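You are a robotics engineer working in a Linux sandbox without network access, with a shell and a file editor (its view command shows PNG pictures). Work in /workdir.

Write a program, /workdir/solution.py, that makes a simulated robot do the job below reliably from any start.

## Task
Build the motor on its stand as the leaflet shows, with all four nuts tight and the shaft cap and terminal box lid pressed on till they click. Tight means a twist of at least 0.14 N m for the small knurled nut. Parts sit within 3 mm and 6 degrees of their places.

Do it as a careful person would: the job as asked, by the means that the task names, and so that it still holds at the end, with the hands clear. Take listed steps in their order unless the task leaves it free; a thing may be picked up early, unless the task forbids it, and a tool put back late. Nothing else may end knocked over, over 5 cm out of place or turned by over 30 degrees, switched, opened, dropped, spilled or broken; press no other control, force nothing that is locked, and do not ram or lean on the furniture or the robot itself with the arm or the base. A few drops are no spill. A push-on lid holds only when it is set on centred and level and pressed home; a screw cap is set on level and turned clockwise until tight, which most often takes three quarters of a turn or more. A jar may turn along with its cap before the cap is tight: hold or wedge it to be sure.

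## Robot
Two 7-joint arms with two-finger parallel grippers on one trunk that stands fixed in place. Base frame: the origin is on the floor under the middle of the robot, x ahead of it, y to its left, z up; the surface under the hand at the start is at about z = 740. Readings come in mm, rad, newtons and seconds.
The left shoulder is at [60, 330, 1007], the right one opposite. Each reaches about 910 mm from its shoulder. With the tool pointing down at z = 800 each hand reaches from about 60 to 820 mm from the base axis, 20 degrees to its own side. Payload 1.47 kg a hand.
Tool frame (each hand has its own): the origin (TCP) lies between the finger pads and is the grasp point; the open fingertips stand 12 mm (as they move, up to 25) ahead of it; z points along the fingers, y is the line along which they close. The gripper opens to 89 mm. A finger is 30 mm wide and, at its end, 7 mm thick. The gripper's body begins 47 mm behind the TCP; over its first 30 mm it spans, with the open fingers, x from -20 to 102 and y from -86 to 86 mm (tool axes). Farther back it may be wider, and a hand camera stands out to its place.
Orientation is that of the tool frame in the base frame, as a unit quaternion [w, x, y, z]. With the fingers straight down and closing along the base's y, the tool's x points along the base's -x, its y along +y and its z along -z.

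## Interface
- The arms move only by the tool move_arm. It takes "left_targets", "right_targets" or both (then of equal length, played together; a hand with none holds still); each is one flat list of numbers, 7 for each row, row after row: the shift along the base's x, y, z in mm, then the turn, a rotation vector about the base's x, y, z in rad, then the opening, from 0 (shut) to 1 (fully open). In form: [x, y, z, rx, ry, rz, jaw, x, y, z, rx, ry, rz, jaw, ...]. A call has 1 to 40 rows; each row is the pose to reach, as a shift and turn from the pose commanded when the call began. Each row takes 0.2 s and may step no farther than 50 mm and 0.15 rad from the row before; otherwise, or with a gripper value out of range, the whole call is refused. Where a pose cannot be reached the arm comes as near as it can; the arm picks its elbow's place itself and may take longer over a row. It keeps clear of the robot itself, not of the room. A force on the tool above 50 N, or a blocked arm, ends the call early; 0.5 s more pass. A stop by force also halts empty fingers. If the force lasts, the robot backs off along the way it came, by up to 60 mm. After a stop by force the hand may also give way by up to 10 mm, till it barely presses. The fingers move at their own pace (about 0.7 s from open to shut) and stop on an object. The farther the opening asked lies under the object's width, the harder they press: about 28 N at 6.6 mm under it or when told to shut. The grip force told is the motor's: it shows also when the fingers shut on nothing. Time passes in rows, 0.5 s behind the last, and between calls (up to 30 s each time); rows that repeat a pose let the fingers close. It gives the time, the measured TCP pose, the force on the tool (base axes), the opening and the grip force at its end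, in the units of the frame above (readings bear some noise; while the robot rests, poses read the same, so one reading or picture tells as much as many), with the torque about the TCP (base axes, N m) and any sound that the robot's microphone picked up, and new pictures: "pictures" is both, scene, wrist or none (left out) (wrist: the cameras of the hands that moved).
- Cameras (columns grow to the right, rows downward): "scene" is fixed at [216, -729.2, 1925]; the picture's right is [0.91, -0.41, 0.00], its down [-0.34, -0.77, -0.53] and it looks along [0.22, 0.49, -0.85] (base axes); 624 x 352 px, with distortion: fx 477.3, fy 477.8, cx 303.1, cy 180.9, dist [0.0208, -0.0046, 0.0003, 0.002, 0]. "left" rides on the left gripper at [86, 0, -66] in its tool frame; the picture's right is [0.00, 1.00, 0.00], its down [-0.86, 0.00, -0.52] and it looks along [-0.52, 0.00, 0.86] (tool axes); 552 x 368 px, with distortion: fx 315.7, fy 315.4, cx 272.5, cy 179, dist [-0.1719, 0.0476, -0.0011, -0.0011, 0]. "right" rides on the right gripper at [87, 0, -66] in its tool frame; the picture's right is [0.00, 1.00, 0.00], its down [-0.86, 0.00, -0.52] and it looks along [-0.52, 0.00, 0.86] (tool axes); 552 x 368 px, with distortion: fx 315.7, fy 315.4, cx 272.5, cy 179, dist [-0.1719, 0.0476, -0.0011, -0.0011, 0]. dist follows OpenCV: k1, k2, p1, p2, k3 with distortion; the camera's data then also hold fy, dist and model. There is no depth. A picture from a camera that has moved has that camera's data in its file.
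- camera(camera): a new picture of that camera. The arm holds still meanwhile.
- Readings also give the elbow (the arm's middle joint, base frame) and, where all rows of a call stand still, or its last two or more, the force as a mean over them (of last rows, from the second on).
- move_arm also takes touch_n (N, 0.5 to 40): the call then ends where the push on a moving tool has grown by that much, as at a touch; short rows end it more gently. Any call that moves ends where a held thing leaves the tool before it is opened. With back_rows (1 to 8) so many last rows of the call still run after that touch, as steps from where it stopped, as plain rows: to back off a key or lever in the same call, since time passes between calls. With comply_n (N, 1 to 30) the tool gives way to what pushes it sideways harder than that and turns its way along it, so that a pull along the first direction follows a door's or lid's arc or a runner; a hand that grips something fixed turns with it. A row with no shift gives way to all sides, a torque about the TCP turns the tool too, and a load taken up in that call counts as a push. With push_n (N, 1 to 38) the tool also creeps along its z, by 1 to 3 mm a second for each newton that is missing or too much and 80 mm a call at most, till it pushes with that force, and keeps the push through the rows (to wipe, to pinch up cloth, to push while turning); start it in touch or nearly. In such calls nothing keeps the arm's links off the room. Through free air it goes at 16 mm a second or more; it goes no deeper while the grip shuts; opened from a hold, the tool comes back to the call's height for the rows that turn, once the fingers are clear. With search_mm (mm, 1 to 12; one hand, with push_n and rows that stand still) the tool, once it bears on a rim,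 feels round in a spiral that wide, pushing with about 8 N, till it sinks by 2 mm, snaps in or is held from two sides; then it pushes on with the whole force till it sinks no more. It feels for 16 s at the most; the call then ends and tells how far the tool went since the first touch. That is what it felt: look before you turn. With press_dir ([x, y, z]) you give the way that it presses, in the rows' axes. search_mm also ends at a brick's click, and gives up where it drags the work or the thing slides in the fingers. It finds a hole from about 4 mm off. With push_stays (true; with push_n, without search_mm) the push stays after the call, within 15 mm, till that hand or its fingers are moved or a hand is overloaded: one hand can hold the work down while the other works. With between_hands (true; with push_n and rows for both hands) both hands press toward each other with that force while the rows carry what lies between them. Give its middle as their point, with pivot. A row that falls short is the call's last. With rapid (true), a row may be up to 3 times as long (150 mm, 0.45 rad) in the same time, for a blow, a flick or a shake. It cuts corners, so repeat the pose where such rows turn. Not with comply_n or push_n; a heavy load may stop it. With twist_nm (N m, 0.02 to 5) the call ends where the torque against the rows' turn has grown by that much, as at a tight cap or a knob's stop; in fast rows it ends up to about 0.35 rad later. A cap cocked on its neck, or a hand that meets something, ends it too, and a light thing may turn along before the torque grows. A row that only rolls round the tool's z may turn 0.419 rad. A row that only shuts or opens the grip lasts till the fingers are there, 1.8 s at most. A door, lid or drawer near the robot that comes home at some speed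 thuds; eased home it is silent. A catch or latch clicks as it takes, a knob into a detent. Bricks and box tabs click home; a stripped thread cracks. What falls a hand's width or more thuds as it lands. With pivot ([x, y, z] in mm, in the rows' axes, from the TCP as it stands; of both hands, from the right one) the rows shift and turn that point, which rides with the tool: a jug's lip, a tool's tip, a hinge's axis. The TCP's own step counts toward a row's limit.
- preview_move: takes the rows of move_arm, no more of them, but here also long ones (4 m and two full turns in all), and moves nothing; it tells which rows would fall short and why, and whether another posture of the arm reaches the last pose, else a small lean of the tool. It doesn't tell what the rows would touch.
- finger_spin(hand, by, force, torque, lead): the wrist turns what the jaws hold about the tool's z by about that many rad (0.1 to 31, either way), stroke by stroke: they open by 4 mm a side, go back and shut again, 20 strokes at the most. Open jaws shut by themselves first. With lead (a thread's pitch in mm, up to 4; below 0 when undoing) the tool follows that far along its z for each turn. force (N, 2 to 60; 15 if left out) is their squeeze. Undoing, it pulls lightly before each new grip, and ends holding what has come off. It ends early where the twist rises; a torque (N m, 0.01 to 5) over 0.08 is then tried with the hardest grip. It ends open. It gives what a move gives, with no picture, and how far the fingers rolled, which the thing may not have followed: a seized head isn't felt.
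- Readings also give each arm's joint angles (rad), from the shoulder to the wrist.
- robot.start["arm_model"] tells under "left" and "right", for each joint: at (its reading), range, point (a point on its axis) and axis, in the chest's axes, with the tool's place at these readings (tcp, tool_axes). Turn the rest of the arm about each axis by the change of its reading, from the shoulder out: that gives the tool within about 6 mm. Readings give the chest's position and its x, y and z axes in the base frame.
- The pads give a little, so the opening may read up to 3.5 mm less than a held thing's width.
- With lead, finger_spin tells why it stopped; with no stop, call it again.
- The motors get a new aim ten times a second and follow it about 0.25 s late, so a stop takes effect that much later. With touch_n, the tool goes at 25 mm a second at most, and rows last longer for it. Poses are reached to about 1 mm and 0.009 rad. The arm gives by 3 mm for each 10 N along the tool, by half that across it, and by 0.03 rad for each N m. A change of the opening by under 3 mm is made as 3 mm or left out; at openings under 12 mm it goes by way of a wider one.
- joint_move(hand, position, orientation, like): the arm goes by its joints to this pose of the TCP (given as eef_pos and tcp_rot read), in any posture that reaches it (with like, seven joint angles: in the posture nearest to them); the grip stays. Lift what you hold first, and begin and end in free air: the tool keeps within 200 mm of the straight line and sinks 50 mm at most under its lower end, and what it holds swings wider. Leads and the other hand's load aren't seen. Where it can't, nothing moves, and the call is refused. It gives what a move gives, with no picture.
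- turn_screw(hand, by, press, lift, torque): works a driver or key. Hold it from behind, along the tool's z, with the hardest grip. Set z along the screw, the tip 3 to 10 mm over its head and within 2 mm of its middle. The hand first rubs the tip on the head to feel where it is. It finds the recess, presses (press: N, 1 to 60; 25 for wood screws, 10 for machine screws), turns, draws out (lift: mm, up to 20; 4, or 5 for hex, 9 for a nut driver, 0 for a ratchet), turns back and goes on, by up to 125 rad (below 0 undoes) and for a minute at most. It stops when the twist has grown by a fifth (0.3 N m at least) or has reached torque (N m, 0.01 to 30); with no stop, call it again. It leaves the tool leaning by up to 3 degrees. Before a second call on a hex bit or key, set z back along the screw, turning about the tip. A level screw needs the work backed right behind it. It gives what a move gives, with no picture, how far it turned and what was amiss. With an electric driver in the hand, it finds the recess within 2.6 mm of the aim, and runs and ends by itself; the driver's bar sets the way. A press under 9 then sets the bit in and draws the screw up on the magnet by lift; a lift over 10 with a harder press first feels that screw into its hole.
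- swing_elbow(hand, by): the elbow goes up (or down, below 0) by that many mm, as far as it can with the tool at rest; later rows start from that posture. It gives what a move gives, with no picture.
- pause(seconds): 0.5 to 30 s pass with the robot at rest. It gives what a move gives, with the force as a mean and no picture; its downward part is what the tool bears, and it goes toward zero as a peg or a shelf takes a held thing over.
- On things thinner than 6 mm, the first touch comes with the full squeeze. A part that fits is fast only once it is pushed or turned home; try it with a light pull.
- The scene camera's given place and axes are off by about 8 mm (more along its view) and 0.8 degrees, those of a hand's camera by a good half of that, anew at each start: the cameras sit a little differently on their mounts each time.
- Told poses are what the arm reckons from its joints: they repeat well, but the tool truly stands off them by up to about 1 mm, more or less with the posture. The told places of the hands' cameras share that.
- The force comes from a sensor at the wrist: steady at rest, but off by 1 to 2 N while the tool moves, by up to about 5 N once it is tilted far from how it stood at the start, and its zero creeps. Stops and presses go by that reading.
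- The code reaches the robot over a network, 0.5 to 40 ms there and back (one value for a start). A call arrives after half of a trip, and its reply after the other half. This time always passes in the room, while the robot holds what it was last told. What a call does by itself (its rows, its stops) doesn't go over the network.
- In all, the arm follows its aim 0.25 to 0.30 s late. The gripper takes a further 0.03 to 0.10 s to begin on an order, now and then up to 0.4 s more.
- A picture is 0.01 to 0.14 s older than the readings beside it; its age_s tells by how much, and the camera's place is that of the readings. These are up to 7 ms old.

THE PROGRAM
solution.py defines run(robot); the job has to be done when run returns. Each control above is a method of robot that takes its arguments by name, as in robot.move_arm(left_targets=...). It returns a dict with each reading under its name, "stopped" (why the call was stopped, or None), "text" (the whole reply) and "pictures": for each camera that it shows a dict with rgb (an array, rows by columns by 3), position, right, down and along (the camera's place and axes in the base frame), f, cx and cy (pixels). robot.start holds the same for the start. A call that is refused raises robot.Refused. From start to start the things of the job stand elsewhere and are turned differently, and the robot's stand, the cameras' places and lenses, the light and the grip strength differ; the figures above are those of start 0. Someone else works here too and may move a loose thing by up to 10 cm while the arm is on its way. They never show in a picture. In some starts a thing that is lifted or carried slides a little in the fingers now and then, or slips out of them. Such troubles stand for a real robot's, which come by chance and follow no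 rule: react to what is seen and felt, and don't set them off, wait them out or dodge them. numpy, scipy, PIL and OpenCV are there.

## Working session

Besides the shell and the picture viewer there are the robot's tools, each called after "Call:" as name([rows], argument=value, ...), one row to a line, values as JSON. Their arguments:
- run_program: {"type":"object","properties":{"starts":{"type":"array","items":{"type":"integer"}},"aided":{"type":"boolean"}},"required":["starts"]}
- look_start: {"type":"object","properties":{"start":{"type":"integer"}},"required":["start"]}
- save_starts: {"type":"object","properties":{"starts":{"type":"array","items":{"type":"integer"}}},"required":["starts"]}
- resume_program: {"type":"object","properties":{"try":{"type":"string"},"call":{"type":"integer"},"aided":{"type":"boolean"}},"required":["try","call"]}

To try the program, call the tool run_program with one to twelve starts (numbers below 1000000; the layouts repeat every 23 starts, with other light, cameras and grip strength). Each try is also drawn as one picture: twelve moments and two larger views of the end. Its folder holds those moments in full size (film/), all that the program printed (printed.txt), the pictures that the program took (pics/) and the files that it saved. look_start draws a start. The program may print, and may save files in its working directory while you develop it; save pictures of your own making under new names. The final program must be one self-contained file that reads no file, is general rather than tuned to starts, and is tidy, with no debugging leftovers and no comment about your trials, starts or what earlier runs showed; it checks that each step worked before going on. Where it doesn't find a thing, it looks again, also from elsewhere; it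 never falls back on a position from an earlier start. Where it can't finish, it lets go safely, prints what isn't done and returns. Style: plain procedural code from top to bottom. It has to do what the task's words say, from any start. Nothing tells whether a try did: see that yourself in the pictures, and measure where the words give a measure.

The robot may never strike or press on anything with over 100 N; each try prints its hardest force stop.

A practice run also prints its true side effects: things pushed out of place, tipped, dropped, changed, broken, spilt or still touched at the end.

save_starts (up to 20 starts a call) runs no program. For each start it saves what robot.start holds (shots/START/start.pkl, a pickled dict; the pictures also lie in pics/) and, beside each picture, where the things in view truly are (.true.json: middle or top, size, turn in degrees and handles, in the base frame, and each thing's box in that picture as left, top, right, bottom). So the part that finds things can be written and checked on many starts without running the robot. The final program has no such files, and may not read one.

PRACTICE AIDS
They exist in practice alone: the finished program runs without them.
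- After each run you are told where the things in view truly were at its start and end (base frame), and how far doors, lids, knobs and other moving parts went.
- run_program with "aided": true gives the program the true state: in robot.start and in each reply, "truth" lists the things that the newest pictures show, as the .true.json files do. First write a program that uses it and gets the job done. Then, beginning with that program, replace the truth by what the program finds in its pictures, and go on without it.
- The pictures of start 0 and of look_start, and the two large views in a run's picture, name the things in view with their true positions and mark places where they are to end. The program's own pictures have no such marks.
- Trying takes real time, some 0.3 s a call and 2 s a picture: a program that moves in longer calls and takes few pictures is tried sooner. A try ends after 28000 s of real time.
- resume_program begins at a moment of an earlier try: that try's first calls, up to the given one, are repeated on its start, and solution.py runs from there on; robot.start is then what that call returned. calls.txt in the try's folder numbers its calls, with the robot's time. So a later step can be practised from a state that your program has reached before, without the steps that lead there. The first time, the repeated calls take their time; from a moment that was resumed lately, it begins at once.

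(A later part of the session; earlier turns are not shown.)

```bash
cd /workdir; ls -la . src tmp | head -120; wc -l src/*.py; cat tmp/mk.sh
```

```text
.:
total 100
drwxr-xr-x  9 agent agent  4096 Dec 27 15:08 .
drwxr-xr-x 22 root  root   4096 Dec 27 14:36 ..
drwxr-xr-x  2 agent agent  4096 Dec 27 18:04 __pycache__
drwxr-xr-x  2 agent agent  4096 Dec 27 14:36 pics
drwxr-xr-x 42 agent agent  4096 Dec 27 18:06 runs
drwxr-xr-x 28 agent agent  4096 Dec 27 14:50 shots
-rw-r--r--  1 agent agent 64953 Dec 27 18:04 solution.py
drwxr-xr-x  3 agent agent  4096 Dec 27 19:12 src
drwxr-xr-x  3 agent agent  4096 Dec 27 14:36 start0
drwxr-xr-x  5 agent agent  4096 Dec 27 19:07 tmp

src:
total 120
drwxr-xr-x 3 agent agent  4096 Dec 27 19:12 .
drwxr-xr-x 9 agent agent  4096 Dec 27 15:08 ..
-rw-r--r-- 1 agent agent   536 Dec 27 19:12 00_head.py
-rw-r--r-- 1 agent agent  4839 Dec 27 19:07 10_geometry.py
-rw-r--r-- 1 agent agent  4370 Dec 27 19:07 20_models.py
-rw-r--r-- 1 agent agent  8917 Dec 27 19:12 30_motion.py
-rw-r--r-- 1 agent agent  9098 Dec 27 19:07 40_vision.py
-rw-r--r-- 1 agent agent 10501 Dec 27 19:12 50_finding.py
-rw-r--r-- 1 agent agent  9620 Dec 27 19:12 60_survey.py
-rw-r--r-- 1 agent agent  8570 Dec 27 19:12 70_planning.py
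-rw-r--r-- 1 agent agent 12526 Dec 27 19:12 80_handling.py
-rw-r--r-- 1 agent agent  2992 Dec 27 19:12 90_job.py
-rw-r--r-- 1 agent agent  5811 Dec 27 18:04 dev.py
drwxr-xr-x 2 agent agent  4096 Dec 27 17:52 old

tmp:
total 11132
drwxr-xr-x 5 agent agent    4096 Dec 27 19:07 .
drwxr-xr-x 9 agent agent    4096 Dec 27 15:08 ..
-rw-r--r-- 1 agent agent 1912681 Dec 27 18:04 a.png
-rw-r--r-- 1 agent agent 2153095 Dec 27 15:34 b.png
-rw-r--r-- 1 agent agent    2241 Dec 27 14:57 ba.py
-rw-r--r-- 1 agent agent    1646 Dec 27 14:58 base.py
drwxr-xr-x 2 agent agent    4096 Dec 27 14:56 c5
drwxr-xr-x 2 agent agent    4096 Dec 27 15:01 c6
-rw-r--r-- 1 agent agent     869 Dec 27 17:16 cal.py
-rw-r--r-- 1 agent agent    2586 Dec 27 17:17 col.py
-rw-r--r-- 1 agent agent     557 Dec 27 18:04 cr.py
-rw-r--r-- 1 agent agent     689 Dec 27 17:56 d0.txt
-rw-r--r-- 1 agent agent     555 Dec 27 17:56 d1.txt
-rw-r--r-- 1 agent agent    1506 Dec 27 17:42 det.py
-rw-r--r-- 1 agent agent    1257 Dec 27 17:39 det2.py
-rw-r--r-- 1 agent agent    1292 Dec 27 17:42 det3.py
-rw-r--r-- 1 agent agent    1163 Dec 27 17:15 ds.py
-rw-r--r-- 1 agent agent    6679 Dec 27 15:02 edge.py
-rw-r--r-- 1 agent agent   41347 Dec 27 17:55 h0.png
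-rw-r--r-- 1 agent agent   28651 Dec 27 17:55 h1.png
-rw-r--r-- 1 agent agent   31985 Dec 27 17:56 h11.png
-rw-r--r-- 1 agent agent   23814 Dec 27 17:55 h3.png
-rw-r--r-- 1 agent agent   28128 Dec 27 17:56 h7.png
-rw-r--r-- 1 agent agent   26944 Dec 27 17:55 h8.png
-rw-r--r-- 1 agent agent    1161 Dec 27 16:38 lay.py
-rw-r--r-- 1 agent agent     913 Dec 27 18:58 lg.py
-rw-r--r-- 1 agent agent 1999926 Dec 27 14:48 m0.png
-rw-r--r-- 1 agent agent 2079521 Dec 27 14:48 m1.png
-rw-r--r-- 1 agent agent 2649146 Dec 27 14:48 m2.png
-rwxr-xr-x 1 agent agent     105 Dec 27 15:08 mk.sh
-rw-r--r-- 1 agent agent     653 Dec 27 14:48 mont.py
-rw-r--r-- 1 agent agent    6351 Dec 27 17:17 mounts.pkl
-rw-r--r-- 1 agent agent    1458 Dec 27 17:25 need.py
-rw-r--r-- 1 agent agent  247475 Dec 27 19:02 o.jpg
-rw-r--r-- 1 agent agent    1618 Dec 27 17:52 plan.py
-rw-r--r-- 1 agent agent     428 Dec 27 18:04 rep.py
-rw-r--r-- 1 agent agent     599 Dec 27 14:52 sheet.py
drwxr-xr-x 3 agent agent    4096 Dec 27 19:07 src_016
-rw-r--r-- 1 agent agent     986 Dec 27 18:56 sumlog.py
-rw-r--r-- 1 agent agent     687 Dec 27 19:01 t1.py
-rw-r--r-- 1 agent agent    2054 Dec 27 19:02 t2.py
-rw-r--r-- 1 agent agent    1589 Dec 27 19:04 t3.py
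-rw-r--r-- 1 agent agent     965 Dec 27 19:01 t38.py
-rw-r--r-- 1 agent agent     765 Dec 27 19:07 t4.py
-rw-r--r-- 1 agent agent    1029 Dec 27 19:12 t5.py
-rw-r--r-- 1 agent agent    1075 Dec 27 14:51 util.py
-rw-r--r-- 1 agent agent     463 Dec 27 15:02 x6.pkl
-rw-r--r-- 1 agent agent    1532 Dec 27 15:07 x7.pkl
-rw-r--r-- 1 agent agent     955 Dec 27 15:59 zoom.py
   15 src/00_head.py
  129 src/10_geometry.py
   78 src/20_models.py
  220 src/30_motion.py
  177 src/40_vision.py
  233 src/50_finding.py
  200 src/60_survey.py
  171 src/70_planning.py
  265 src/80_handling.py
   89 src/90_job.py
   90 src/dev.py
 1667 total
#!/bin/bash
cd /workdir/src; cat "$@" > /workdir/solution.py; python3 -m py_compile /workdir/solution.py
```

```bash
cd /workdir/src; cat 00_head.py 10_geometry.py 20_models.py 30_motion.py
```

```text
"""Builds the fan motor on its stand in the order of the leaflet.

The hand cameras find the parts and are calibrated on the stand. Each part is measured
where it lies, again in the fingers, set in by touch, and checked before the next one.
Lengths are in mm and angles in degrees; a part's frame has its origin under its middle.
"""
from collections import namedtuple
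from contextlib import suppress
from functools import lru_cache

import cv2
import numpy as np
from scipy import ndimage
from scipy.spatial.transform import Rotation

# ---------------------------------------------------------------- geometry

def unit(v):
    return v / (np.linalg.norm(v, axis=-1, keepdims=True) + 1e-12)


def turn(vector):
    return Rotation.from_rotvec(vector).as_matrix()


def turn_vector(R):
    return Rotation.from_matrix(R).as_rotvec()


def rz(degrees):
    return turn([0, 0, np.radians(degrees)])


def heading(v):
    return np.degrees(np.arctan2(v[1], v[0]))


def wrap(angle, period=360.0):
    return (angle + period / 2) % period - period / 2


def apart(a, b):
    """How far two places lie apart in plan."""
    return np.linalg.norm(np.subtract(a, b)[..., :2], axis=-1)


def grid(*ranges):
    """All combinations of the given values, one per row."""
    return np.stack(np.meshgrid(*ranges, indexing="ij"), -1).reshape(-1, len(ranges)).astype(float)


def lean_of(R):
    """Angle between a frame's z and the vertical, in degrees."""
    return np.degrees(np.arccos(np.clip(R[2, 2], -1, 1)))


def tool_axes(yaw, pitch):
    """Fingers down at pitch 0; a positive pitch swings them away from the camera's side."""
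    return rz(yaw) @ turn([0, -np.radians(pitch), 0]) @ np.diag([-1.0, 1.0, -1.0])


def compose(a, b):
    """A pose is (place, axes). This is b, given in the frame a."""
    return a[0] + a[1] @ b[0], a[1] @ b[1]


def invert(a):
    return -a[1].T @ a[0], a[1].T


def upright(x, y, z, yaw=0.0):
    return np.array([x, y, z], float), rz(yaw)


def tube(inner, outer, low, high, edges="tbis", x=0.0, y=0.0):
    """Solid of a model. Edges that show: t top, b bottom, i inner top, j inner bottom, s sides."""
    return "tube", edges, (x, y, inner, outer, low, high)


def box(x0, x1, y0, y1, low, high, edges="tbs"):
    return "box", edges, (x0, x1, y0, y1, low, high)


def outline(model, eye):
    """Points and tangents along a model's edges, as seen from eye (model frame)."""
    points, tangents = [np.zeros((0, 3))], [np.zeros((0, 3))]

    def circle(x, y, r, z):
        a = np.linspace(0, 2 * np.pi, int(np.clip(4.5 * r, 20, 120)), endpoint=False)
        points.append(np.c_[x + r * np.cos(a), y + r * np.sin(a), z + 0 * a])
        tangents.append(np.c_[-np.sin(a), np.cos(a), 0 * a])

    def line(a, b):
        a, b = np.array(a), np.array(b)
        length = np.linalg.norm(b - a)
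        end = min(2 / length, 0.33)
        t = np.linspace(end, 1 - end, int(np.clip(length / 1.6, 2, 70)))[:, None]
        points.append(a + (b - a) * t)
        tangents.append((b - a) / length + 0 * t)

    for kind, edges, size in model:
        if kind == "tube":
            x, y, inner, outer, low, high = size
            for letter, r, z in (("t", outer, high), ("b", outer, low), ("i", inner, high), ("j", inner, low)):
                if letter in edges and r > 0:
                    circle(x, y, r, z)
            if "s" in edges:
                toward = np.arctan2(eye[1] - y, eye[0] - x)
                side = np.arccos(min(1, outer / (np.hypot(eye[0] - x, eye[1] - y) + 1e-6)))
                for a in (toward - side, toward + side):
                    at = x + outer * np.cos(a), y + outer * np.sin(a)
                    line((*at, low), (*at, high))
        else:
            x0, x1, y0, y1, low, high = size
            corners = (x0, y0), (x1, y0), (x1, y1), (x0, y1)
            for a, b in zip(corners, corners[1:] + corners[:1]):
                for letter, one, two in (("t", (*a, high), (*b, high)), ("b", (*a, low), (*b, low)),
                                         ("s", (*a, low), (*a, high))):
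                    if letter in edges:
                        line(one, two)
    return np.vstack(points), np.vstack(tangents)


def hidden(model, pose, points, eye, slack=0.15):
    """Which points a model at this pose hides from the eye (base frame)."""
    start = (points - pose[0]) @ pose[1]
    way = (eye - pose[0]) @ pose[1] - start
    way[abs(way) < 1e-9] = 1e-9
    hit = np.zeros(len(points), bool)
    for kind, _, size in model:
        if kind == "tube":
            x, y, inner, outer, low, high = size
            a, b = (low - 0.01 - start[:, 2]) / way[:, 2], (high - slack - start[:, 2]) / way[:, 2]
            enter, leave = np.maximum(np.minimum(a, b), 0), np.minimum(np.maximum(a, b), 1)
            q, d = start[:, :2] - (x, y), way[:, :2]
            nearest = np.clip(-(q * d).sum(1) / (d * d).sum(1), enter, np.maximum(leave, enter))
            r = [np.linalg.norm(q + d * t[:, None], axis=1) for t in (nearest, enter, leave)]
            hit |= (leave > enter) & (r[0] < outer - slack) & ((np.maximum(r[1], r[2]) > inner + slack) | (inner == 0))
        else:
            a, b = (np.add(size[0::2], slack) - start) / way, (np.subtract(size[1::2], slack) - start) / way
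            hit |= np.maximum(np.minimum(a, b).max(1), 0) < np.minimum(np.maximum(a, b).min(1), 1)
    return hit


# ---------------------------------------------------------------- the things of the job

TABLE = 740.0
STUDS = [(32.1, 32.1), (-32.1, -32.1), (32.1, -32.1), (-32.1, 32.1)]
CUP_X, BOX_X = -69.25, 78.3

MODEL = {
    "stand": [box(-100, 100, -65, 65, 0, 11, "t"), box(-94.3, 104.2, -46.1, 46.1, 40.4, 48, "tb"),
              tube(15.15, 20, 48, 58, "ti"), tube(36.5, 41.05, 48, 64.1, "ti"),
              tube(15.25, 18.35, 48, 71.4, x=CUP_X), box(56, 100.6, -22.3, 22.3, 48, 76.2),
              box(57.8, 98.8, -20.5, 20.5, 76.1, 76.2, "t")]
             + [tube(0, 8, 48, 64.1, "t", x, y) for x, y in STUDS]
             + [tube(0, 2.7, 64.1, 117, "s", x, y) for x, y in STUDS],
    "washer": [tube(9.5, 14.4, 0, 2, "ti")],
    "washer rest": [box(-30, 30, -24, 24, -18, -10, "t"), box(-6.8, 6.8, -20, 20, -10, 0, "t")],
    "bearing": [tube(4.95, 15, 0, 8.9, "ti"), tube(7.7, 12.6, 8.89, 8.9, "ti")],
    "stator": [tube(22.5, 41.2, 12.3, 32.2, "tbs"), tube(23.8, 34.9, 32.2, 40, "ti"), tube(25, 33.5, 40, 43, ""),
               tube(25, 34, 0, 12.3, "")] + [tube(3.5, 9.05, 12.3, 32.2, "tbis", x, y) for x, y in STUDS],
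    "rotor": [tube(0, 5, 0, 39.8, ""), tube(0, 20.3, 39.8, 64.7, "tbs"), tube(0, 18.9, 64.7, 67.7, "t"),
              tube(0, 7, 67.7, 80, "ts"), tube(0, 4.8, 80, 113, "s"), tube(0, 4, 113, 145, "s"),
              tube(0, 2.8, 145, 146, "t")],
    "rotor holder": [tube(0, 56, -9, 41, "")],
    "spacer": [tube(5.55, 8.4, 0, 8, "tis")],
    "shield": [tube(0, 40.9, 0, 25, "tbs"), tube(5.5, 19.25, 25, 35.3)]
              + [tube(3.45, 9, 0, 24.8, "tbis", x, y) for x, y in STUDS],
    "nut": [tube(3, 10.3, 10.3, 21), tube(3, 5.35, 0, 10.3, "")],
    "seal": [tube(5, 10.35, 0, 8)],
    "fan": [tube(0, 39.5, 0, 3, "t"), tube(4, 10.9, 3, 24.2, "tis")],
    "cap": [tube(4, 9, 0, 13.3, "tbs"), tube(0, 7.4, 13.3, 15, "t")],
    "lid": [box(-22.6, 22.6, -22.6, 22.6, 6, 15.5), box(-20, 20, -20, 20, 0, 6, "")],
    "capacitor": [tube(0, 15.1, 0, 55.2, "tbs"), tube(0, 15.1, 36.2, 46, "tb"), tube(0, 7, 55.2, 63, "")],
}

# What a part lies on at first, if not on the table, and how high its foot is there.
SUPPORT = {"washer": ("washer rest", 18.0), "rotor": ("rotor holder", 9.0)}
SQUARE = ("stator", "shield", "lid")

# radius, height: its size. width, tips: the fingers' gap on it and their tips' height over its foot.
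# squeeze: how far the fingers close under that gap. pitch: the most that the hand may slant when setting it in.
# tilts: the other ways in which it can come to rest. waist: where on its axis it is gripped then.
Part = namedtuple("Part", "radius height width tips squeeze pitch tilts waist", defaults=((), 0.0))
PARTS = {
    "stator": Part(50, 43, 82.0, 15.0, 15, 0),
    "shield": Part(50, 35, 38.5, 27.0, 15, 0),
    "rotor": Part(45, 146, 8.0, 115.0, 15, 60, (90,), 121.0),
    "fan": Part(40, 24, 21.8, 14.0, 15, 0),
    "washer": Part(30, 2, 28.8, -3.0, 15, 10),
    "lid": Part(28, 16, 45.2, 7.5, 15, 10),
    "bearing": Part(15, 9, 30.0, 4.0, 15, 0),
    "capacitor": Part(15, 63, 30.2, 42.0, 15, 10, (90,), 32.0),
    "nut": Part(10, 21, 20.6, 12.0, 15, 0, (90, 180), 15.6),
    "cap": Part(9, 15, 18.0, 3.0, 15, 0, (90, 180), 7.0),
    "seal": Part(10, 8, 20.7, 1.5, 4, 0, (90,), 4.0),
    "spacer": Part(8, 8, 16.8, 1.2, 15, 0, (90,), 4.0),
}

# The leaflet's steps. x, y, seat: where the part's foot ends, in the stand's frame. hover: the foot's
# height for lining up. caught: its height once it is surely in. push: in N. yaws: of the hand against the stand.
Step = namedtuple("Step", "kind x y seat hover caught push yaws")
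QUARTERS, ANY = range(0, 360, 90), range(0, 360, 15)
STEPS = [
    Step("washer", 0, 0, 48, 73, 65, 4, QUARTERS),
    Step("bearing", 0, 0, 50, 70, 57.2, 5, QUARTERS),
    Step("stator", 0, 0, 52, 126, 58, 8, (0, 180)),
    Step("rotor", 0, 0, 17, 103, 45, 5, ANY),
    Step("spacer", 0, 0, 97, 174, 106, 5, ANY),
    Step("bearing", 0, 0, 105, 174, 113, 6, ANY),
    Step("shield", 0, 0, 84, 172, 92, 10, QUARTERS),
    *[Step("nut", x, y, 107.5, 127, 116.3, 4, ()) for x, y in STUDS],
    Step("seal", 0, 0, 119.3, 174, 126, 8, ANY),
    Step("fan", 0, 0, 130, 174, 145, 10, ANY),
    Step("cap", 0, 0, 154.5, 174, 161, 8, ANY),
    Step("lid", BOX_X, 0, 70, 88, 74.5, 8, (180,)),
    Step("capacitor", CUP_X, 0, 48, 83, 62, 8, (-15, 0, 15)),
]
FASTENED = ("nut", "cap", "lid")


# ---------------------------------------------------------------- moving the hands

FULL_GAP = 88.8
REACH = 636.0
OVERHEAD = 215.0
STROKE = 296.0
SIDE = {"left": 1, "right": -1}
PARKED = {name: (400.0, 420.0 * side, 1060.0) for name, side in SIDE.items()}
CAMERA_PLACE = np.array([86.45, 0.0, -66.3])
CAMERA_AXES = Rotation.from_matrix([[0, -0.856, -0.517], [1, 0, 0], [0, -0.517, 0.856]]).as_matrix()

state = {}
hands = {}


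class Trouble(Exception):
    """A step didn't work out."""


def tip_reach(gap):
    """How far the fingertips stand ahead of the TCP: they swing on 55 mm links."""
    return np.sqrt(55.0 ** 2 - (gap / 2 - 9.0) ** 2) - 30.0


def shoulder(name):
    return np.array([60.0, 330.0 * SIDE[name], 1007.0])


def bearing(name, place):
    return heading(place - shoulder(name))


def wrist_yaw(name, place, yaw):
    """The same heading, counted so that the arm's last joint stays in its range."""
    middle = bearing(name, place) + 184 * SIDE[name]
    return middle + wrap(yaw - middle)


def stretch(name, place, yaw, pitch):
    """How far from the shoulder this pose puts the wrist."""
    along = tool_axes(yaw, pitch)[:, 2]
    way = place - 247 * along - shoulder(name)
    return np.linalg.norm(way - 76 * unit(way - (way @ along) * along))


def strain(name, place, yaw, pitch):
    """0 for a pose that the arm takes with ease; grows as it is too far, too far across, or too much turned."""
    turned = abs(yaw - bearing(name, place) - 184 * SIDE[name])
    return (max(0, stretch(name, place, yaw, pitch) - REACH) + max(0, -SIDE[name] * place[1] - 240)
            + max(0, turned - 162) / 3)


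def within_reach(name, place, yaw, pitch):
    """The place, drawn in toward the shoulder as far as the arm's reach asks."""
    inward = unit((shoulder(name) - place) * (1, 1, 0))
    for _ in range(3):
        place = place + inward * max(0, stretch(name, place, yaw, pitch) - REACH - 4)
    return place


def read(reply):
    """Takes over a reply's readings. The told aim is kept unless the hand has left it."""
    state["fast"] |= "snap" in reply["text"] or "click" in reply["text"]
    for name, hand in hands.items():
        if name + "_eef_pos" not in reply:
            continue
        w, x, y, z = reply[name + "_tcp_rot"]
        hand["R"] = Rotation.from_quat([x, y, z, w]).as_matrix()
        hand["told"] = np.array(reply[name + "_eef_pos"], float)
        hand["p"] = hand["told"] + hand["offset"]
        hand["gap"] = reply[name + "_finger_gap"]
        hand["force"] = np.array(reply[name + "_force"], float)
        hand["joints"] = np.array(reply[name + "_joint angles"], float)
        if np.linalg.norm(turn_vector(hand["R"] @ hand["aim"].T)) > 0.014:
            hand["aim"] = hand["R"]
            rough = bearing(name, hand["p"]) + SIDE[name] * (180 + np.degrees(hand["joints"][6]))
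            hand["yaw"] = rough + wrap(heading(-hand["R"][:, 0]) - rough)
            hand["pitch"] = np.degrees(np.arcsin(-hand["R"][2, 0]))
    return reply


def call(control, **arguments):
    return read(getattr(state["robot"], control)(**arguments))


def move(name, way=(), gap=None, step=40.0, rest=0, **options):
    """Moves through the poses (place, yaw, pitch) of way; rest rows stand still at the end."""
    hand = hands[name]
    if gap is not None:
        hand["jaw"] = float(np.clip(gap / FULL_GAP, 0, 1))
    poses, last = [], np.r_[hand["p"], hand["yaw"], hand["pitch"]]
    for place, yaw, pitch in way:
        goal = np.r_[hand["p"] + np.round(place - hand["p"]), yaw, pitch]
        count = max(np.linalg.norm((goal - last)[:3]) / step, np.linalg.norm((goal - last)[3:]) / 7.5, 1)
        poses += list(np.linspace(last, goal, int(np.ceil(count)) + 1)[1:])
        last = goal
    poses += [last] * (rest if way else max(rest, 1))
    origin = hand["p"]
    while poses:
        count = min(40, sum(abs(pose[3] - hand["yaw"]) + abs(pose[4] - hand["pitch"]) < 170 for pose in poses[:40]))
        batch, poses = poses[:count], poses[count:]
        rows = [np.r_[pose[:3] - origin, turn_vector(tool_axes(*pose[3:]) @ hand["aim"].T) * bool(way), hand["jaw"]]
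                for pose in batch]
        origin = batch[-1][:3]
        if way:
            hand.update(yaw=batch[-1][3], pitch=batch[-1][4], aim=tool_axes(*batch[-1][3:]))
        reply = call("move_arm", **{name + "_targets": np.concatenate(rows).tolist()}, **options)
        if reply["stopped"] or np.linalg.norm(hand["p"] - origin) > 25:
            break
    return reply


def shift(name, by, **options):
    hand = hands[name]
    return move(name, [(hand["p"] + by, hand["yaw"], hand["pitch"])], **options)


def roll(name, angle, before=None, after=None, **options):
    """Turns the hand about its own axis, with the fingers set to a gap before and after."""
    hand = hands[name]
    rows = []
    if before is not None:
        hand["jaw"] = before / FULL_GAP
        rows.append([0.0] * 6 + [hand["jaw"]])
    for part in np.linspace(0, angle, int(np.ceil(abs(angle) / 23.5)) + 1)[1:]:
        rows.append([0.0] * 3 + turn_vector(rz(part)).tolist() + [hand["jaw"]])
    if after is not None:
        hand["jaw"] = after / FULL_GAP
        rows.append(rows[-1][:6] + [hand["jaw"]])
    hand.update(yaw=hand["yaw"] + angle, aim=rz(angle) @ hand["aim"])
    return call("move_arm", **{name + "_targets": sum(rows, [])}, **options)


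def held_pose(name):
    hand = hands[name]
    return compose((hand["p"], hand["R"]), hand["held"])


def check_hold(name, reply):
    """Notices a part that has left the fingers."""
    hand = hands[name]
    if hand["held"] and ("left the" in (reply["stopped"] or "") or reply[name + "_gripper_force"] < 1.5
                         or hand["gap"] < PARTS[hand["kind"]].width - 5):
        release(name)
        raise Trouble("the %s slipped out of the fingers" % hand["kind"])


def release(name):
    """Notes where the held part has left the hand."""
    state["released"] = name, held_pose(name)[0]
    hands[name]["held"] = None


def route(name, place, yaw, pitch, pace):
    """Poses on the way to a pose, over all that stands between: high for an empty hand, low for a full one."""
    hand = hands[name]
    start = np.r_[hand["p"], hand["yaw"] - bearing(name, hand["p"]), hand["pitch"]]
    end = np.r_[place, yaw - bearing(name, place), pitch]
    swing = np.linalg.norm(end[3:] - start[3:])
    if apart(start, end) < 16 and swing < 12:
        return []
    poses = np.linspace(start, end, int(max(apart(start, end) / pace, swing / 6.5)) + 2)
    poses[:, 3] += [bearing(name, pose[:3]) for pose in poses]
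    if hand["held"]:
        heights = ndimage.maximum_filter1d(carrying_heights(name, poses), 3)
        poses[:, 2] = np.minimum(np.maximum.accumulate(heights), np.maximum.accumulate(heights[::-1])[::-1])
    else:
        poses[:, 2] = np.maximum(poses[:, 2], TABLE + OVERHEAD)
    return [(within_reach(name, pose[:3], *pose[3:]), *pose[3:]) for pose in poses]


def travel(name, place, yaw, pitch, gap=None, within=8.0):
    pace = 25.0 if hands[name]["held"] else 44.0
    reply = move(name, route(name, place, yaw, pitch, pace) + [(place, yaw, pitch)], gap, step=pace + 3, rest=1)
    check_hold(name, reply)
    if np.linalg.norm(hands[name]["p"] - place) + abs(hands[name]["yaw"] - yaw) > within:
        raise Trouble("the %s hand didn't get to where it was sent" % name)


def settle(name, place, yaw, pitch):
    """Corrects the hand's pose until it is as near as the arm's steps allow."""
    for attempt in range(4):
        if attempt and abs(place - hands[name]["p"])[:2].max() < 0.55:
            break
        check_hold(name, move(name, [(place, yaw, pitch)], step=20, rest=1))


def rise(name, by):
    hand = hands[name]
    place = within_reach(name, hand["p"] + (0, 0, by), hand["yaw"], hand["pitch"])
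    check_hold(name, move(name, [(place, hand["yaw"], hand["pitch"])], step=15, rest=1))


def unwind(name):
    """Brings an arm, with its hand high up, to its side and back to its easy posture."""
    x, y, z, w = Rotation.from_matrix(tool_axes(50.0 * SIDE[name], 0)).as_quat()
    try:
        call("joint_move", hand=name, position=list(PARKED[name]), orientation=[w, x, y, z],
             like=[0.25, -0.3, 0, 2.1, 0, 1.3, -2.5])
    except state["robot"].Refused:
        pass


def park(name):
    hand, place = hands[name], np.array(PARKED[name])
    if np.linalg.norm(hand["p"] - place) > 15:
        turned = np.clip(hand["yaw"] - bearing(name, hand["p"]), -320, 320)
        travel(name, place, bearing(name, place) + turned, 0, within=np.inf)


def make_room(name):
    """Parks the other hand, and unwinds an arm whose joints have crept toward their ends."""
    for other, hand in hands.items():
        wound = abs(hand["joints"][[0, 2, 4]]).max() > 1.9 and not hand["held"]
        if other != name or wound:
            park(other)
        if wound:
            unwind(other)
```

```bash
cd /workdir/src; cat 40_vision.py 50_finding.py
```

```text
# ---------------------------------------------------------------- pictures and model fitting

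def make_view(picture, name):
    """A picture with its camera; a hand camera's view also holds the pose of the tool."""
    axes = Rotation.from_matrix(np.transpose([picture[key] for key in ("right", "down", "along")])).as_matrix()
    view = dict(name=name, told=(np.array(picture["position"], float), axes), rgb=picture["rgb"],
                image=cv2.GaussianBlur(picture["rgb"].astype(np.float32), (0, 0), 0.6),
                lens=np.array([picture["f"], picture.get("fy", picture["f"]), picture["cx"], picture["cy"]]),
                dist=np.array(picture.get("dist", np.zeros(5)), float))
    if name in hands:
        hand = hands[name]
        view.update(tool=compose(view["told"], invert((CAMERA_PLACE, CAMERA_AXES))), gap=hand["gap"])
        hand["offset"] = view["tool"][0] - hand["told"]
        hand["p"] = view["tool"][0]
    return view


def snap(name):
    return make_view(state["robot"].camera(camera=name)["pictures"][name], name)


def camera_of(view):
    if view["name"] not in hands:
        return view["told"]
    return compose(view["told"], hands[view["name"]]["mount"])


def project(view, points):
    """Pixels of points; those out of sight get far-off pixels."""
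    place, axes = camera_of(view)
    c = (points - place) @ axes
    depth = np.maximum(c[..., 2], 1e-3)
    x, y = c[..., 0] / depth, c[..., 1] / depth
    r = np.minimum(x * x + y * y, 2.0)
    k1, k2, p1, p2, k3 = view["dist"]
    g = 1 + r * (k1 + r * (k2 + r * k3))
    xy = np.stack([x * g + 2 * p1 * x * y + p2 * (r + 2 * x * x), y * g + p1 * (r + 2 * y * y) + 2 * p2 * x * y], -1)
    return np.clip(xy * view["lens"][:2] + view["lens"][2:], -3000, 3000)


def in_picture(view, pixels, border=3):
    height, width = view["rgb"].shape[:2]
    return ((pixels >= border) & (pixels < (width - border - 1, height - border - 1))).all(-1)


def sample(image, pixels):
    grid = pixels.reshape(len(pixels), -1, 2).astype(np.float32)
    found = cv2.remap(image, grid, None, cv2.INTER_LINEAR, borderMode=cv2.BORDER_REPLICATE)
    return found.reshape(pixels.shape[:-1] + image.shape[2:])


def finger_model(gap, margin=0.0):
    tip, inner = tip_reach(gap), gap / 2 - margin
    solids = []
    for width, low, high in ((7, -70, tip), (15, -70, tip - 17), (32, -70, tip - 38)):
        for a, b in ((inner, inner + width + 2 * margin), (-inner - width - 2 * margin, -inner)):
            solids.append(box(-16 - margin, 16 + margin, a, b, low, high + margin, ""))
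    return solids


def edges_in(view, model, pose, others=()):
    """The model's edge points that the view shows, with their pixels and picture normals."""
    eye = camera_of(view)[0]
    points, tangents = outline(model, (eye - pose[0]) @ pose[1])
    points, tangents = points @ pose[1].T + pose[0], tangents @ pose[1].T
    pixels = project(view, points)
    shown = in_picture(view, pixels) & ~hidden(model, pose, points, eye)
    for other, other_pose in others:
        shown &= ~hidden(other, other_pose, points, eye)
    if "tool" in view:
        shown &= ~hidden(finger_model(view["gap"], 1.2), view["tool"], points, eye)
    along = unit(project(view, points[shown] + 0.1 * tangents[shown]) - pixels[shown])
    return points[shown], pixels[shown], along[:, ::-1] * (1, -1)


def search(view, model, pose, moves, frame=np.eye(3), pivot=0.0, others=(), blur=1.0):
    """Tries shifts and turns (mm, degrees, in frame) of a model; gives the pose that meets most edges."""
    points, _, normals = edges_in(view, model, pose, others)
    if len(points) < 12:
        return pose
    every = len(points) // 300 + 1
    centre, normals = pose[0] + pivot * pose[1][:, 2], normals[::every]
    shifts, turns = moves[:, :3] @ frame.T, turn(np.radians(moves[:, 3:]) @ frame.T)
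    pixels = project(view, (points[::every] - centre) @ turns.transpose(0, 2, 1) + (centre + shifts)[:, None])
    smooth = cv2.GaussianBlur(view["image"], (0, 0), blur)
    change = sum(sample(np.gradient(smooth, axis=1 - k), pixels) * normals[:, k, None] for k in (0, 1))
    change = np.linalg.norm(change, axis=2)
    best = (change / (change + 4)).mean(1).argmax()
    return centre + shifts[best] + turns[best] @ (pose[0] - centre), turns[best] @ pose[1]


def edge_profiles(view, pixels, normals, reach):
    """Colour change along each normal, in half pixels from -reach to reach."""
    steps = np.arange(-reach - 0.5, reach + 0.51, 0.5)
    line = pixels[:, None] + normals[:, None] * steps[:, None]
    side = 0.8 * (normals[:, ::-1] * (1, -1))[:, None]
    colours = (sample(view["image"], line + side) + sample(view["image"], line - side)) / 2
    return steps[1:-1], np.linalg.norm(colours[:, 2:] - colours[:, :-2], axis=2)


def match_edges(view, points, pixels, normals, reach):
    """For each edge point: how far off the picture's edge lies, its weight, and pixels per mm."""
    steps, change = edge_profiles(view, pixels, normals, reach + 0.5)
    peak = (change[:, 1:-1] >= change[:, :-2]) & (change[:, 1:-1] > change[:, 2:])
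    merit = np.sqrt(change[:, 1:-1]) * peak * np.exp(-(steps[1:-1] / reach) ** 2)
    best, row = merit.argmax(1) + 1, np.arange(len(points))
    a, b, c = change[row, best - 1], change[row, best], change[row, best + 1]
    off = steps[best] + np.clip(0.25 * (a - c) / np.minimum(a - 2 * b + c, -1e-6), -0.25, 0.25)
    weight = np.clip((b - 2.5) / 10, 0, 1) * (merit.max(1) > 0)
    slope = np.stack([((project(view, points + 0.1 * e) - pixels) * normals).sum(1) * 10 for e in np.eye(3)], 1)
    return off, weight, slope


def robust_step(jacobian, off, weight, reach, drift):
    """Least squares with outliers weighted down; each unknown has a prior of 1 about -drift."""
    step = np.zeros(jacobian.shape[1])
    for _ in range(8):
        w = weight / (1 + ((off - jacobian @ step) / (reach / 4)) ** 2)
        step = np.linalg.solve(jacobian.T @ (jacobian * w[:, None]) + 2 * np.eye(len(step)),
                               jacobian.T @ (w * off) - 2 * drift)
    return step


def fit(views, model, pose, spread, others=(), frame=np.eye(3), pivot=0.0, reaches=(4, 3, 2, 2, 1.5)):
    """Moves a model onto the edges in the views. spread: how far it may be off, in mm along and
    degrees about the axes of frame. Gives the pose and the share of its edges that were found."""
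    spread = np.r_[spread[:3], np.radians(spread[3:])]
    drift, share = np.zeros(6), 0.0
    for reach in reaches:
        centre = pose[0] + pivot * pose[1][:, 2]
        rows = []
        for view in views:
            points, pixels, normals = edges_in(view, model, pose, others)
            if len(points):
                off, weight, slope = match_edges(view, points, pixels, normals, reach)
                rows.append(np.c_[slope @ frame, np.cross(points - centre, slope) @ frame, off, weight])
        if sum(map(len, rows)) < 12:
            return pose, 0.0
        rows = np.vstack(rows)
        step = robust_step(rows[:, :6] * spread, rows[:, 6], rows[:, 7], reach, drift)
        drift += step
        share = np.mean(rows[:, 7] * (abs(rows[:, 6] - rows[:, :6] @ (step * spread)) < 0.8))
        R = turn(frame @ (step * spread)[3:])
        pose = centre + R @ (pose[0] - centre) + frame @ (step * spread)[:3], R @ pose[1]
    return pose, share


def calibrate(name, views, stand, stand_spread):
    """Fits how a hand's camera sits on its mount, and the stand's pose with it."""
    hand = hands[name]
    spread = np.r_[5, 5, 5, np.radians([0.6, 0.6, 0.6]), stand_spread, stand_spread, 0.05, np.radians(stand_spread / 2)]
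    drift = np.r_[hand["mount"][0], turn_vector(hand["mount"][1]), 0, 0, 0, 0] / spread
    for reach in (20, 12, 6, 4, 3, 3, 2, 2, 1.5):
        rows = []
        for view in views:
            eye, axes = camera_of(view)
            points, pixels, normals = edges_in(view, MODEL["stand"], stand)
            if len(points) < 12:
                continue
            off, weight, slope = match_edges(view, points, pixels, normals, min(reach, 4))
            if reach > 4:
                steps, few = np.linspace(-reach, reach, 13), np.linspace(-reach, reach, 3)
                moves = grid(steps, steps, 0.6 * few, [0], [0], few / 7)
                seen = compose(search(view, MODEL["stand"], stand, moves, axes, 55, blur=reach / 8), invert(stand))
                off = ((project(view, points @ seen[1].T + seen[0]) - pixels) * normals).sum(1)
                weight = np.ones(len(off))
            rows.append(np.c_[-slope @ view["told"][1], -np.cross(points - eye, slope) @ axes, slope,
                              np.cross(points - stand[0], slope)[:, 2], off, weight])
        rows = np.vstack(rows)
        step = robust_step(rows[:, :10] * spread, rows[:, 10], rows[:, 11], reach, drift)
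        drift += step
        step *= spread
        hand["mount"] = hand["mount"][0] + step[:3], hand["mount"][1] @ turn(step[3:6])
        stand = stand[0] + step[6:9], turn([0, 0, step[9]]) @ stand[1]
    return stand, np.mean(rows[:, 11] * (abs(rows[:, 10]) < 0.8))


# ---------------------------------------------------------------- finding things by their colours

# Ranges of log red/green, log blue/green and log green, each less that of the table.
COLOURS = {
    "table": ((-0.14, 0.12), (-0.11, 0.11), (-9, 9)),
    "blue": ((-0.5, 0.12), (0.17, 0.7), (-9, 9)),
    "red": ((0.58, 9), (-0.25, 0.14), (-9, 9)),
    "brass": ((0.2, 0.58), (-9, -0.27), (-9, 9)),
    "wood": ((0.36, 0.6), (-0.42, -0.15), (-9, 9)),
    "dark": ((0.14, 0.38), (-0.06, 0.18), (-9, 0.2)),
    "white": ((0.17, 0.36), (-0.08, 0.1), (0.15, 9)),
    "grey": ((0.16, 0.36), (-0.06, 0.16), (-9, 9)),
    "steel": ((0.0, 0.38), (-0.04, 0.34), (-9, 0.2)),
    "shade": ((-9, 9), (-9, 9), (-9, -0.25)),
}

# How a part shows from above: rings (colour, height over its foot, radii), and the radius outside which the table shows.
LOOKS = {
    "stator": ([("red", 42, 26, 33), ("no red", 42, 0, 18)], 54),
    "shield": ([("blue", 25, 10, 38)], 54),
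    "rotor": ([("grey", 67, 9, 19), ("wood", 41, 30, 38)], 58),
    "fan": ([("white", 6, 0, 36)], 41),
    "washer": ([("steel", 2, 10.5, 13.5), ("wood", -8, 17, 23)], 40),
    "lid": ([("dark", 15.5, 0, 20)], 33),
    "bearing": ([("red", 9, 8.5, 12), ("no red", 9, 0, 4.5)], 16),
    "capacitor": ([("white", 55, 0, 13), ("blue", 41, 14, 17)], 17),
    "nut": ([("brass", 21, 4.5, 9)], 12),
    "cap": ([("red", 15, 0, 7)], 11),
    "seal": ([("dark", 8, 6, 9.5)], 12),
    "spacer": ([("brass", 8, 6, 8), ("shade", 8, 0, 3)], 10),
}


def colour_map(view, colour):
    """How well each pixel has this colour, from 0 to 1."""
    if colour.startswith("no "):
        return 1 - colour_map(view, colour[3:])
    if colour not in view:
        red, green, blue = cv2.split(np.log(cv2.GaussianBlur(view["image"], (0, 0), 0.6) + 12))
        tones = np.dstack([red - green, blue - green, green])
        hand = hands[view["name"]]
        if "table tone" not in hand:
            hand["table tone"] = np.median(tones[(red - green < -0.15) & (blue - green < 0.15)], axis=0)
        low, high = np.transpose(COLOURS[colour]) + hand["table tone"]
        inside = np.minimum(tones - low, high - tones) / (0.06, 0.06, 0.2)
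        view[colour] = np.clip(0.5 + inside.min(2), 0, 1).astype(np.float32)
    return view[colour]


def clear_of_fingers(view):
    """1 for the pixels in which no finger shows."""
    mask = np.ones(view["rgb"].shape[:2], np.float32)
    for _, _, size in finger_model(view["gap"], 3.0):
        corners = grid(size[0:2], size[2:4], (-35, size[5])) @ view["tool"][1].T + view["tool"][0]
        cv2.fillConvexPoly(mask, cv2.convexHull(project(view, corners).astype(np.int32)), 0)
    return mask


def seen_at(view, image, points):
    """An image's values at points in the room, and whether the view shows each point."""
    pixels = project(view, points)
    return sample(image, pixels), in_picture(view, pixels) * sample(clear_of_fingers(view), pixels)


def plan_points(centre, half_sizes, step):
    """A level grid of points about centre, as rows by columns by 3."""
    x, y = (np.arange(-half, half + 0.1, step) for half in half_sizes)
    return (grid(x, y, [0]) + (centre[0], centre[1], TABLE)).reshape(len(x), len(y), 3)


def plan_of(views, colour, points):
    """How well the points have this colour, as a mean over the views; steep and near ones count more."""
    total, weights = 0.0, 1e-9
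    for view in views:
        value, shown = seen_at(view, colour_map(view, colour), points)
        ray = camera_of(view)[0] - points
        weight = shown * 1e4 * ray[..., 2] ** 4 / np.sum(ray * ray, axis=-1) ** 3
        total, weights = total + weight * value, weights + weight
    return total / weights


def seen_free(views, points, margin=1):
    """How surely points lie in free air: some view shows the bare table behind them."""
    free = 0.0
    for view in views:
        table = cv2.erode(colour_map(view, "table"), np.ones((2 * margin + 1,) * 2, np.uint8))
        value, shown = seen_at(view, table, points)
        free = np.maximum(free, value * shown)
    return free


def mean_under(plan, mask):
    return cv2.filter2D(plan.astype(np.float32), -1, mask.astype(np.float32) / mask.sum())


def radii(size, step):
    """A square of cells, each with its distance from the middle."""
    return apart(plan_points((0, 0), [step * np.ceil(size / step)] * 2, step), 0)


def peaks_of(score, points, least, cells):
    """(score, point) for each best place within so many cells, the best first."""
    peaks = (score > least) & (score == ndimage.maximum_filter(score, int(cells)))
    return sorted(zip(score[peaks], points[peaks]), key=lambda peak: -peak[0])


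def find_stand(views):
    """The stand's rough pose and how well it shows: a blue plate with a dark box and cup on it."""
    points = plan_points((570, 0), (380, 380), 4.0)
    blue = plan_of(views, "blue", points + (0, 0, 55))
    around = plan_points((0, 0), (132, 132), 4.0)
    best = 0.0, None
    for yaw in range(0, 360, 4):
        x, y, _ = np.moveaxis(around @ rz(yaw), -1, 0)
        plate, rim = (abs(x - 5) < 99) & (abs(y) < 46), (abs(x - 5) < 115) & (abs(y) < 62)
        dark = (abs(x - BOX_X) < 23) & (abs(y) < 23) | (np.hypot(x - CUP_X, y) < 18)
        score = mean_under(blue, plate & ~dark) - mean_under(blue, rim & ~plate) / 2 - mean_under(blue, dark) / 3
        if score.max() > best[0]:
            best = score.max(), upright(*points.reshape(-1, 3)[score.argmax()], yaw)
    return best


def spots_of(views, kind, points, free):
    """The places among a level grid of points at which the views show such a part: (score, foot), best first.
    free tells at which of the points the bare table shows."""
    rings, clear = LOOKS[kind]
    step = points[0, 1, 1] - points[0, 0, 1]
    radius = radii(clear + 6, step)
    feet = points + (0, 0, SUPPORT.get(kind, (None, 0))[1])
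    _, height, inner, outer = rings[0]
    score = mean_under(1 - seen_free(views, feet + (0, 0, height / 2)), (radius >= inner) & (radius <= outer))
    score *= mean_under(free, (radius > clear + 1) & (radius < clear + 6))
    for colour, height, inner, outer in rings:
        score *= mean_under(plan_of(views, colour, feet + (0, 0, height)), (radius >= inner) & (radius <= outer))
    return peaks_of(score, feet, 0.05, 2 * clear / step)


def tilt_of(pose):
    """0 for a part on its foot, 90 on its side, 180 on its head."""
    return 90 * round(lean_of(pose[1]) / 90)


def middle_of(kind, pose):
    return pose[0] + pose[1][:, 2] * PARTS[kind].height / 2


def half_height(kind, tilt):
    return max(size[3] for _, _, size in MODEL[kind]) if tilt == 90 else PARTS[kind].height / 2


def spot_under(kind, pose):
    """The point of the surface under a part's middle."""
    return middle_of(kind, pose) - (0, 0, half_height(kind, tilt_of(pose)))


def resting(kind, spot, tilt, yaw):
    """The pose of a part that rests on spot; on its side, its top points along yaw."""
    axes = rz(yaw) @ turn([0, np.radians(tilt), 0])
    return spot + (0, 0, half_height(kind, tilt)) - axes[:, 2] * PARTS[kind].height / 2, axes


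def on_support(kind, pose):
    return kind in SUPPORT and abs(pose[0][2] - TABLE - SUPPORT[kind][1]) < 0.5


def with_all_edges(model):
    return [(shape, "tbijs", size) for shape, _, size in model]


def loose_model(kind, pose):
    """A loose part's model, with its support if it is on one."""
    if on_support(kind, pose):
        return MODEL[kind] + MODEL[SUPPORT[kind][0]]
    return with_all_edges(MODEL[kind]) if tilt_of(pose) else MODEL[kind]


def colour_share(view, kind, pose):
    """How well the view has the colour of a part's top at this pose, from 0 to 1."""
    colour, height, inner, outer = LOOKS[kind][0][0]
    angles = np.linspace(0, 2 * np.pi, 48)
    ring = np.c_[np.cos(angles), np.sin(angles), 0 * angles] * (0.3 * inner + 0.7 * outer)
    ring[:, 2] = height - 3 * bool(tilt_of(pose))
    value, shown = seen_at(view, colour_map(view, colour), ring @ pose[1].T + pose[0])
    return (value * shown).sum() / max(shown.sum(), 10)


def slide_to_fit(view, model, pose, within, turns, pivot):
    """Fits a model that may be shifted on its level by up to within mm, and if it turns, by 15 degrees."""
    scale = view["lens"][0] / np.linalg.norm(camera_of(view)[0] - pose[0])
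    for size, angle in ((within, 15), (within / 5, 3)):
        steps, yaws = np.linspace(-size, size, 15), np.linspace(-angle, angle, 7) if turns else [0]
        moves = grid(steps, steps, [0], [0], [0], yaws)
        pose = search(view, model, pose, moves, pivot=pivot, blur=max(0.7, scale * size / 14))
    return fit([view], model, pose, (2, 2, 0, 0, 0, 2 * turns), pivot=pivot, reaches=(3, 2, 1.5))


def locate(view, kind, pose, within, any_yaw=False):
    """Fits a loose part up to within mm from pose. Gives its pose and how well it fits, from 0 to 1."""
    on_rest = kind == "washer" and on_support(kind, pose)
    period = 90 if kind in SQUARE else 180 if on_rest else 0
    turns, pivot = bool(period) or tilt_of(pose) == 90, PARTS[kind].height / 2
    results = []
    for yaw in range(0, period if period and any_yaw else 1, 30):
        found, share = slide_to_fit(view, loose_model(kind, pose), (pose[0], rz(yaw) @ pose[1]), within, turns, pivot)
        if on_rest:
            found = slide_to_fit(view, MODEL[kind], found, 7, False, pivot)[0]
        results.append((found, share * (0.3 + 0.7 * colour_share(view, kind, found))))
    return max(results, key=lambda result: result[1])


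def identify(view, kind, spot, within, expected=None):
    """Fits a part near spot in each way that it can rest; the expected pose has a head start."""
    poses = [resting(kind, spot, tilt, yaw) for tilt in (0, *PARTS[kind].tilts)
             for yaw in range(0, 360 if tilt == 90 else 1, 30)]
    best = max((locate(view, kind, pose, within, True) for pose in poses), key=lambda result: result[1])
    if expected:
        usual = locate(view, kind, expected, within)
        if usual[1] > best[1] - 0.06:
            return usual
    return best


def best_views(views, kind, foot):
    """The views that show most of a part at this place, and from nearest, first."""
    points = grid(*[(-PARTS[kind].radius - 8, 0, PARTS[kind].radius + 8)] * 2, [PARTS[kind].height / 2]) + foot

    def merit(view):
        ray = camera_of(view)[0] - foot
        return seen_at(view, view["image"], points)[1].mean() ** 3 * ray[2] / (ray @ ray)

    return sorted(views, key=merit, reverse=True)
```

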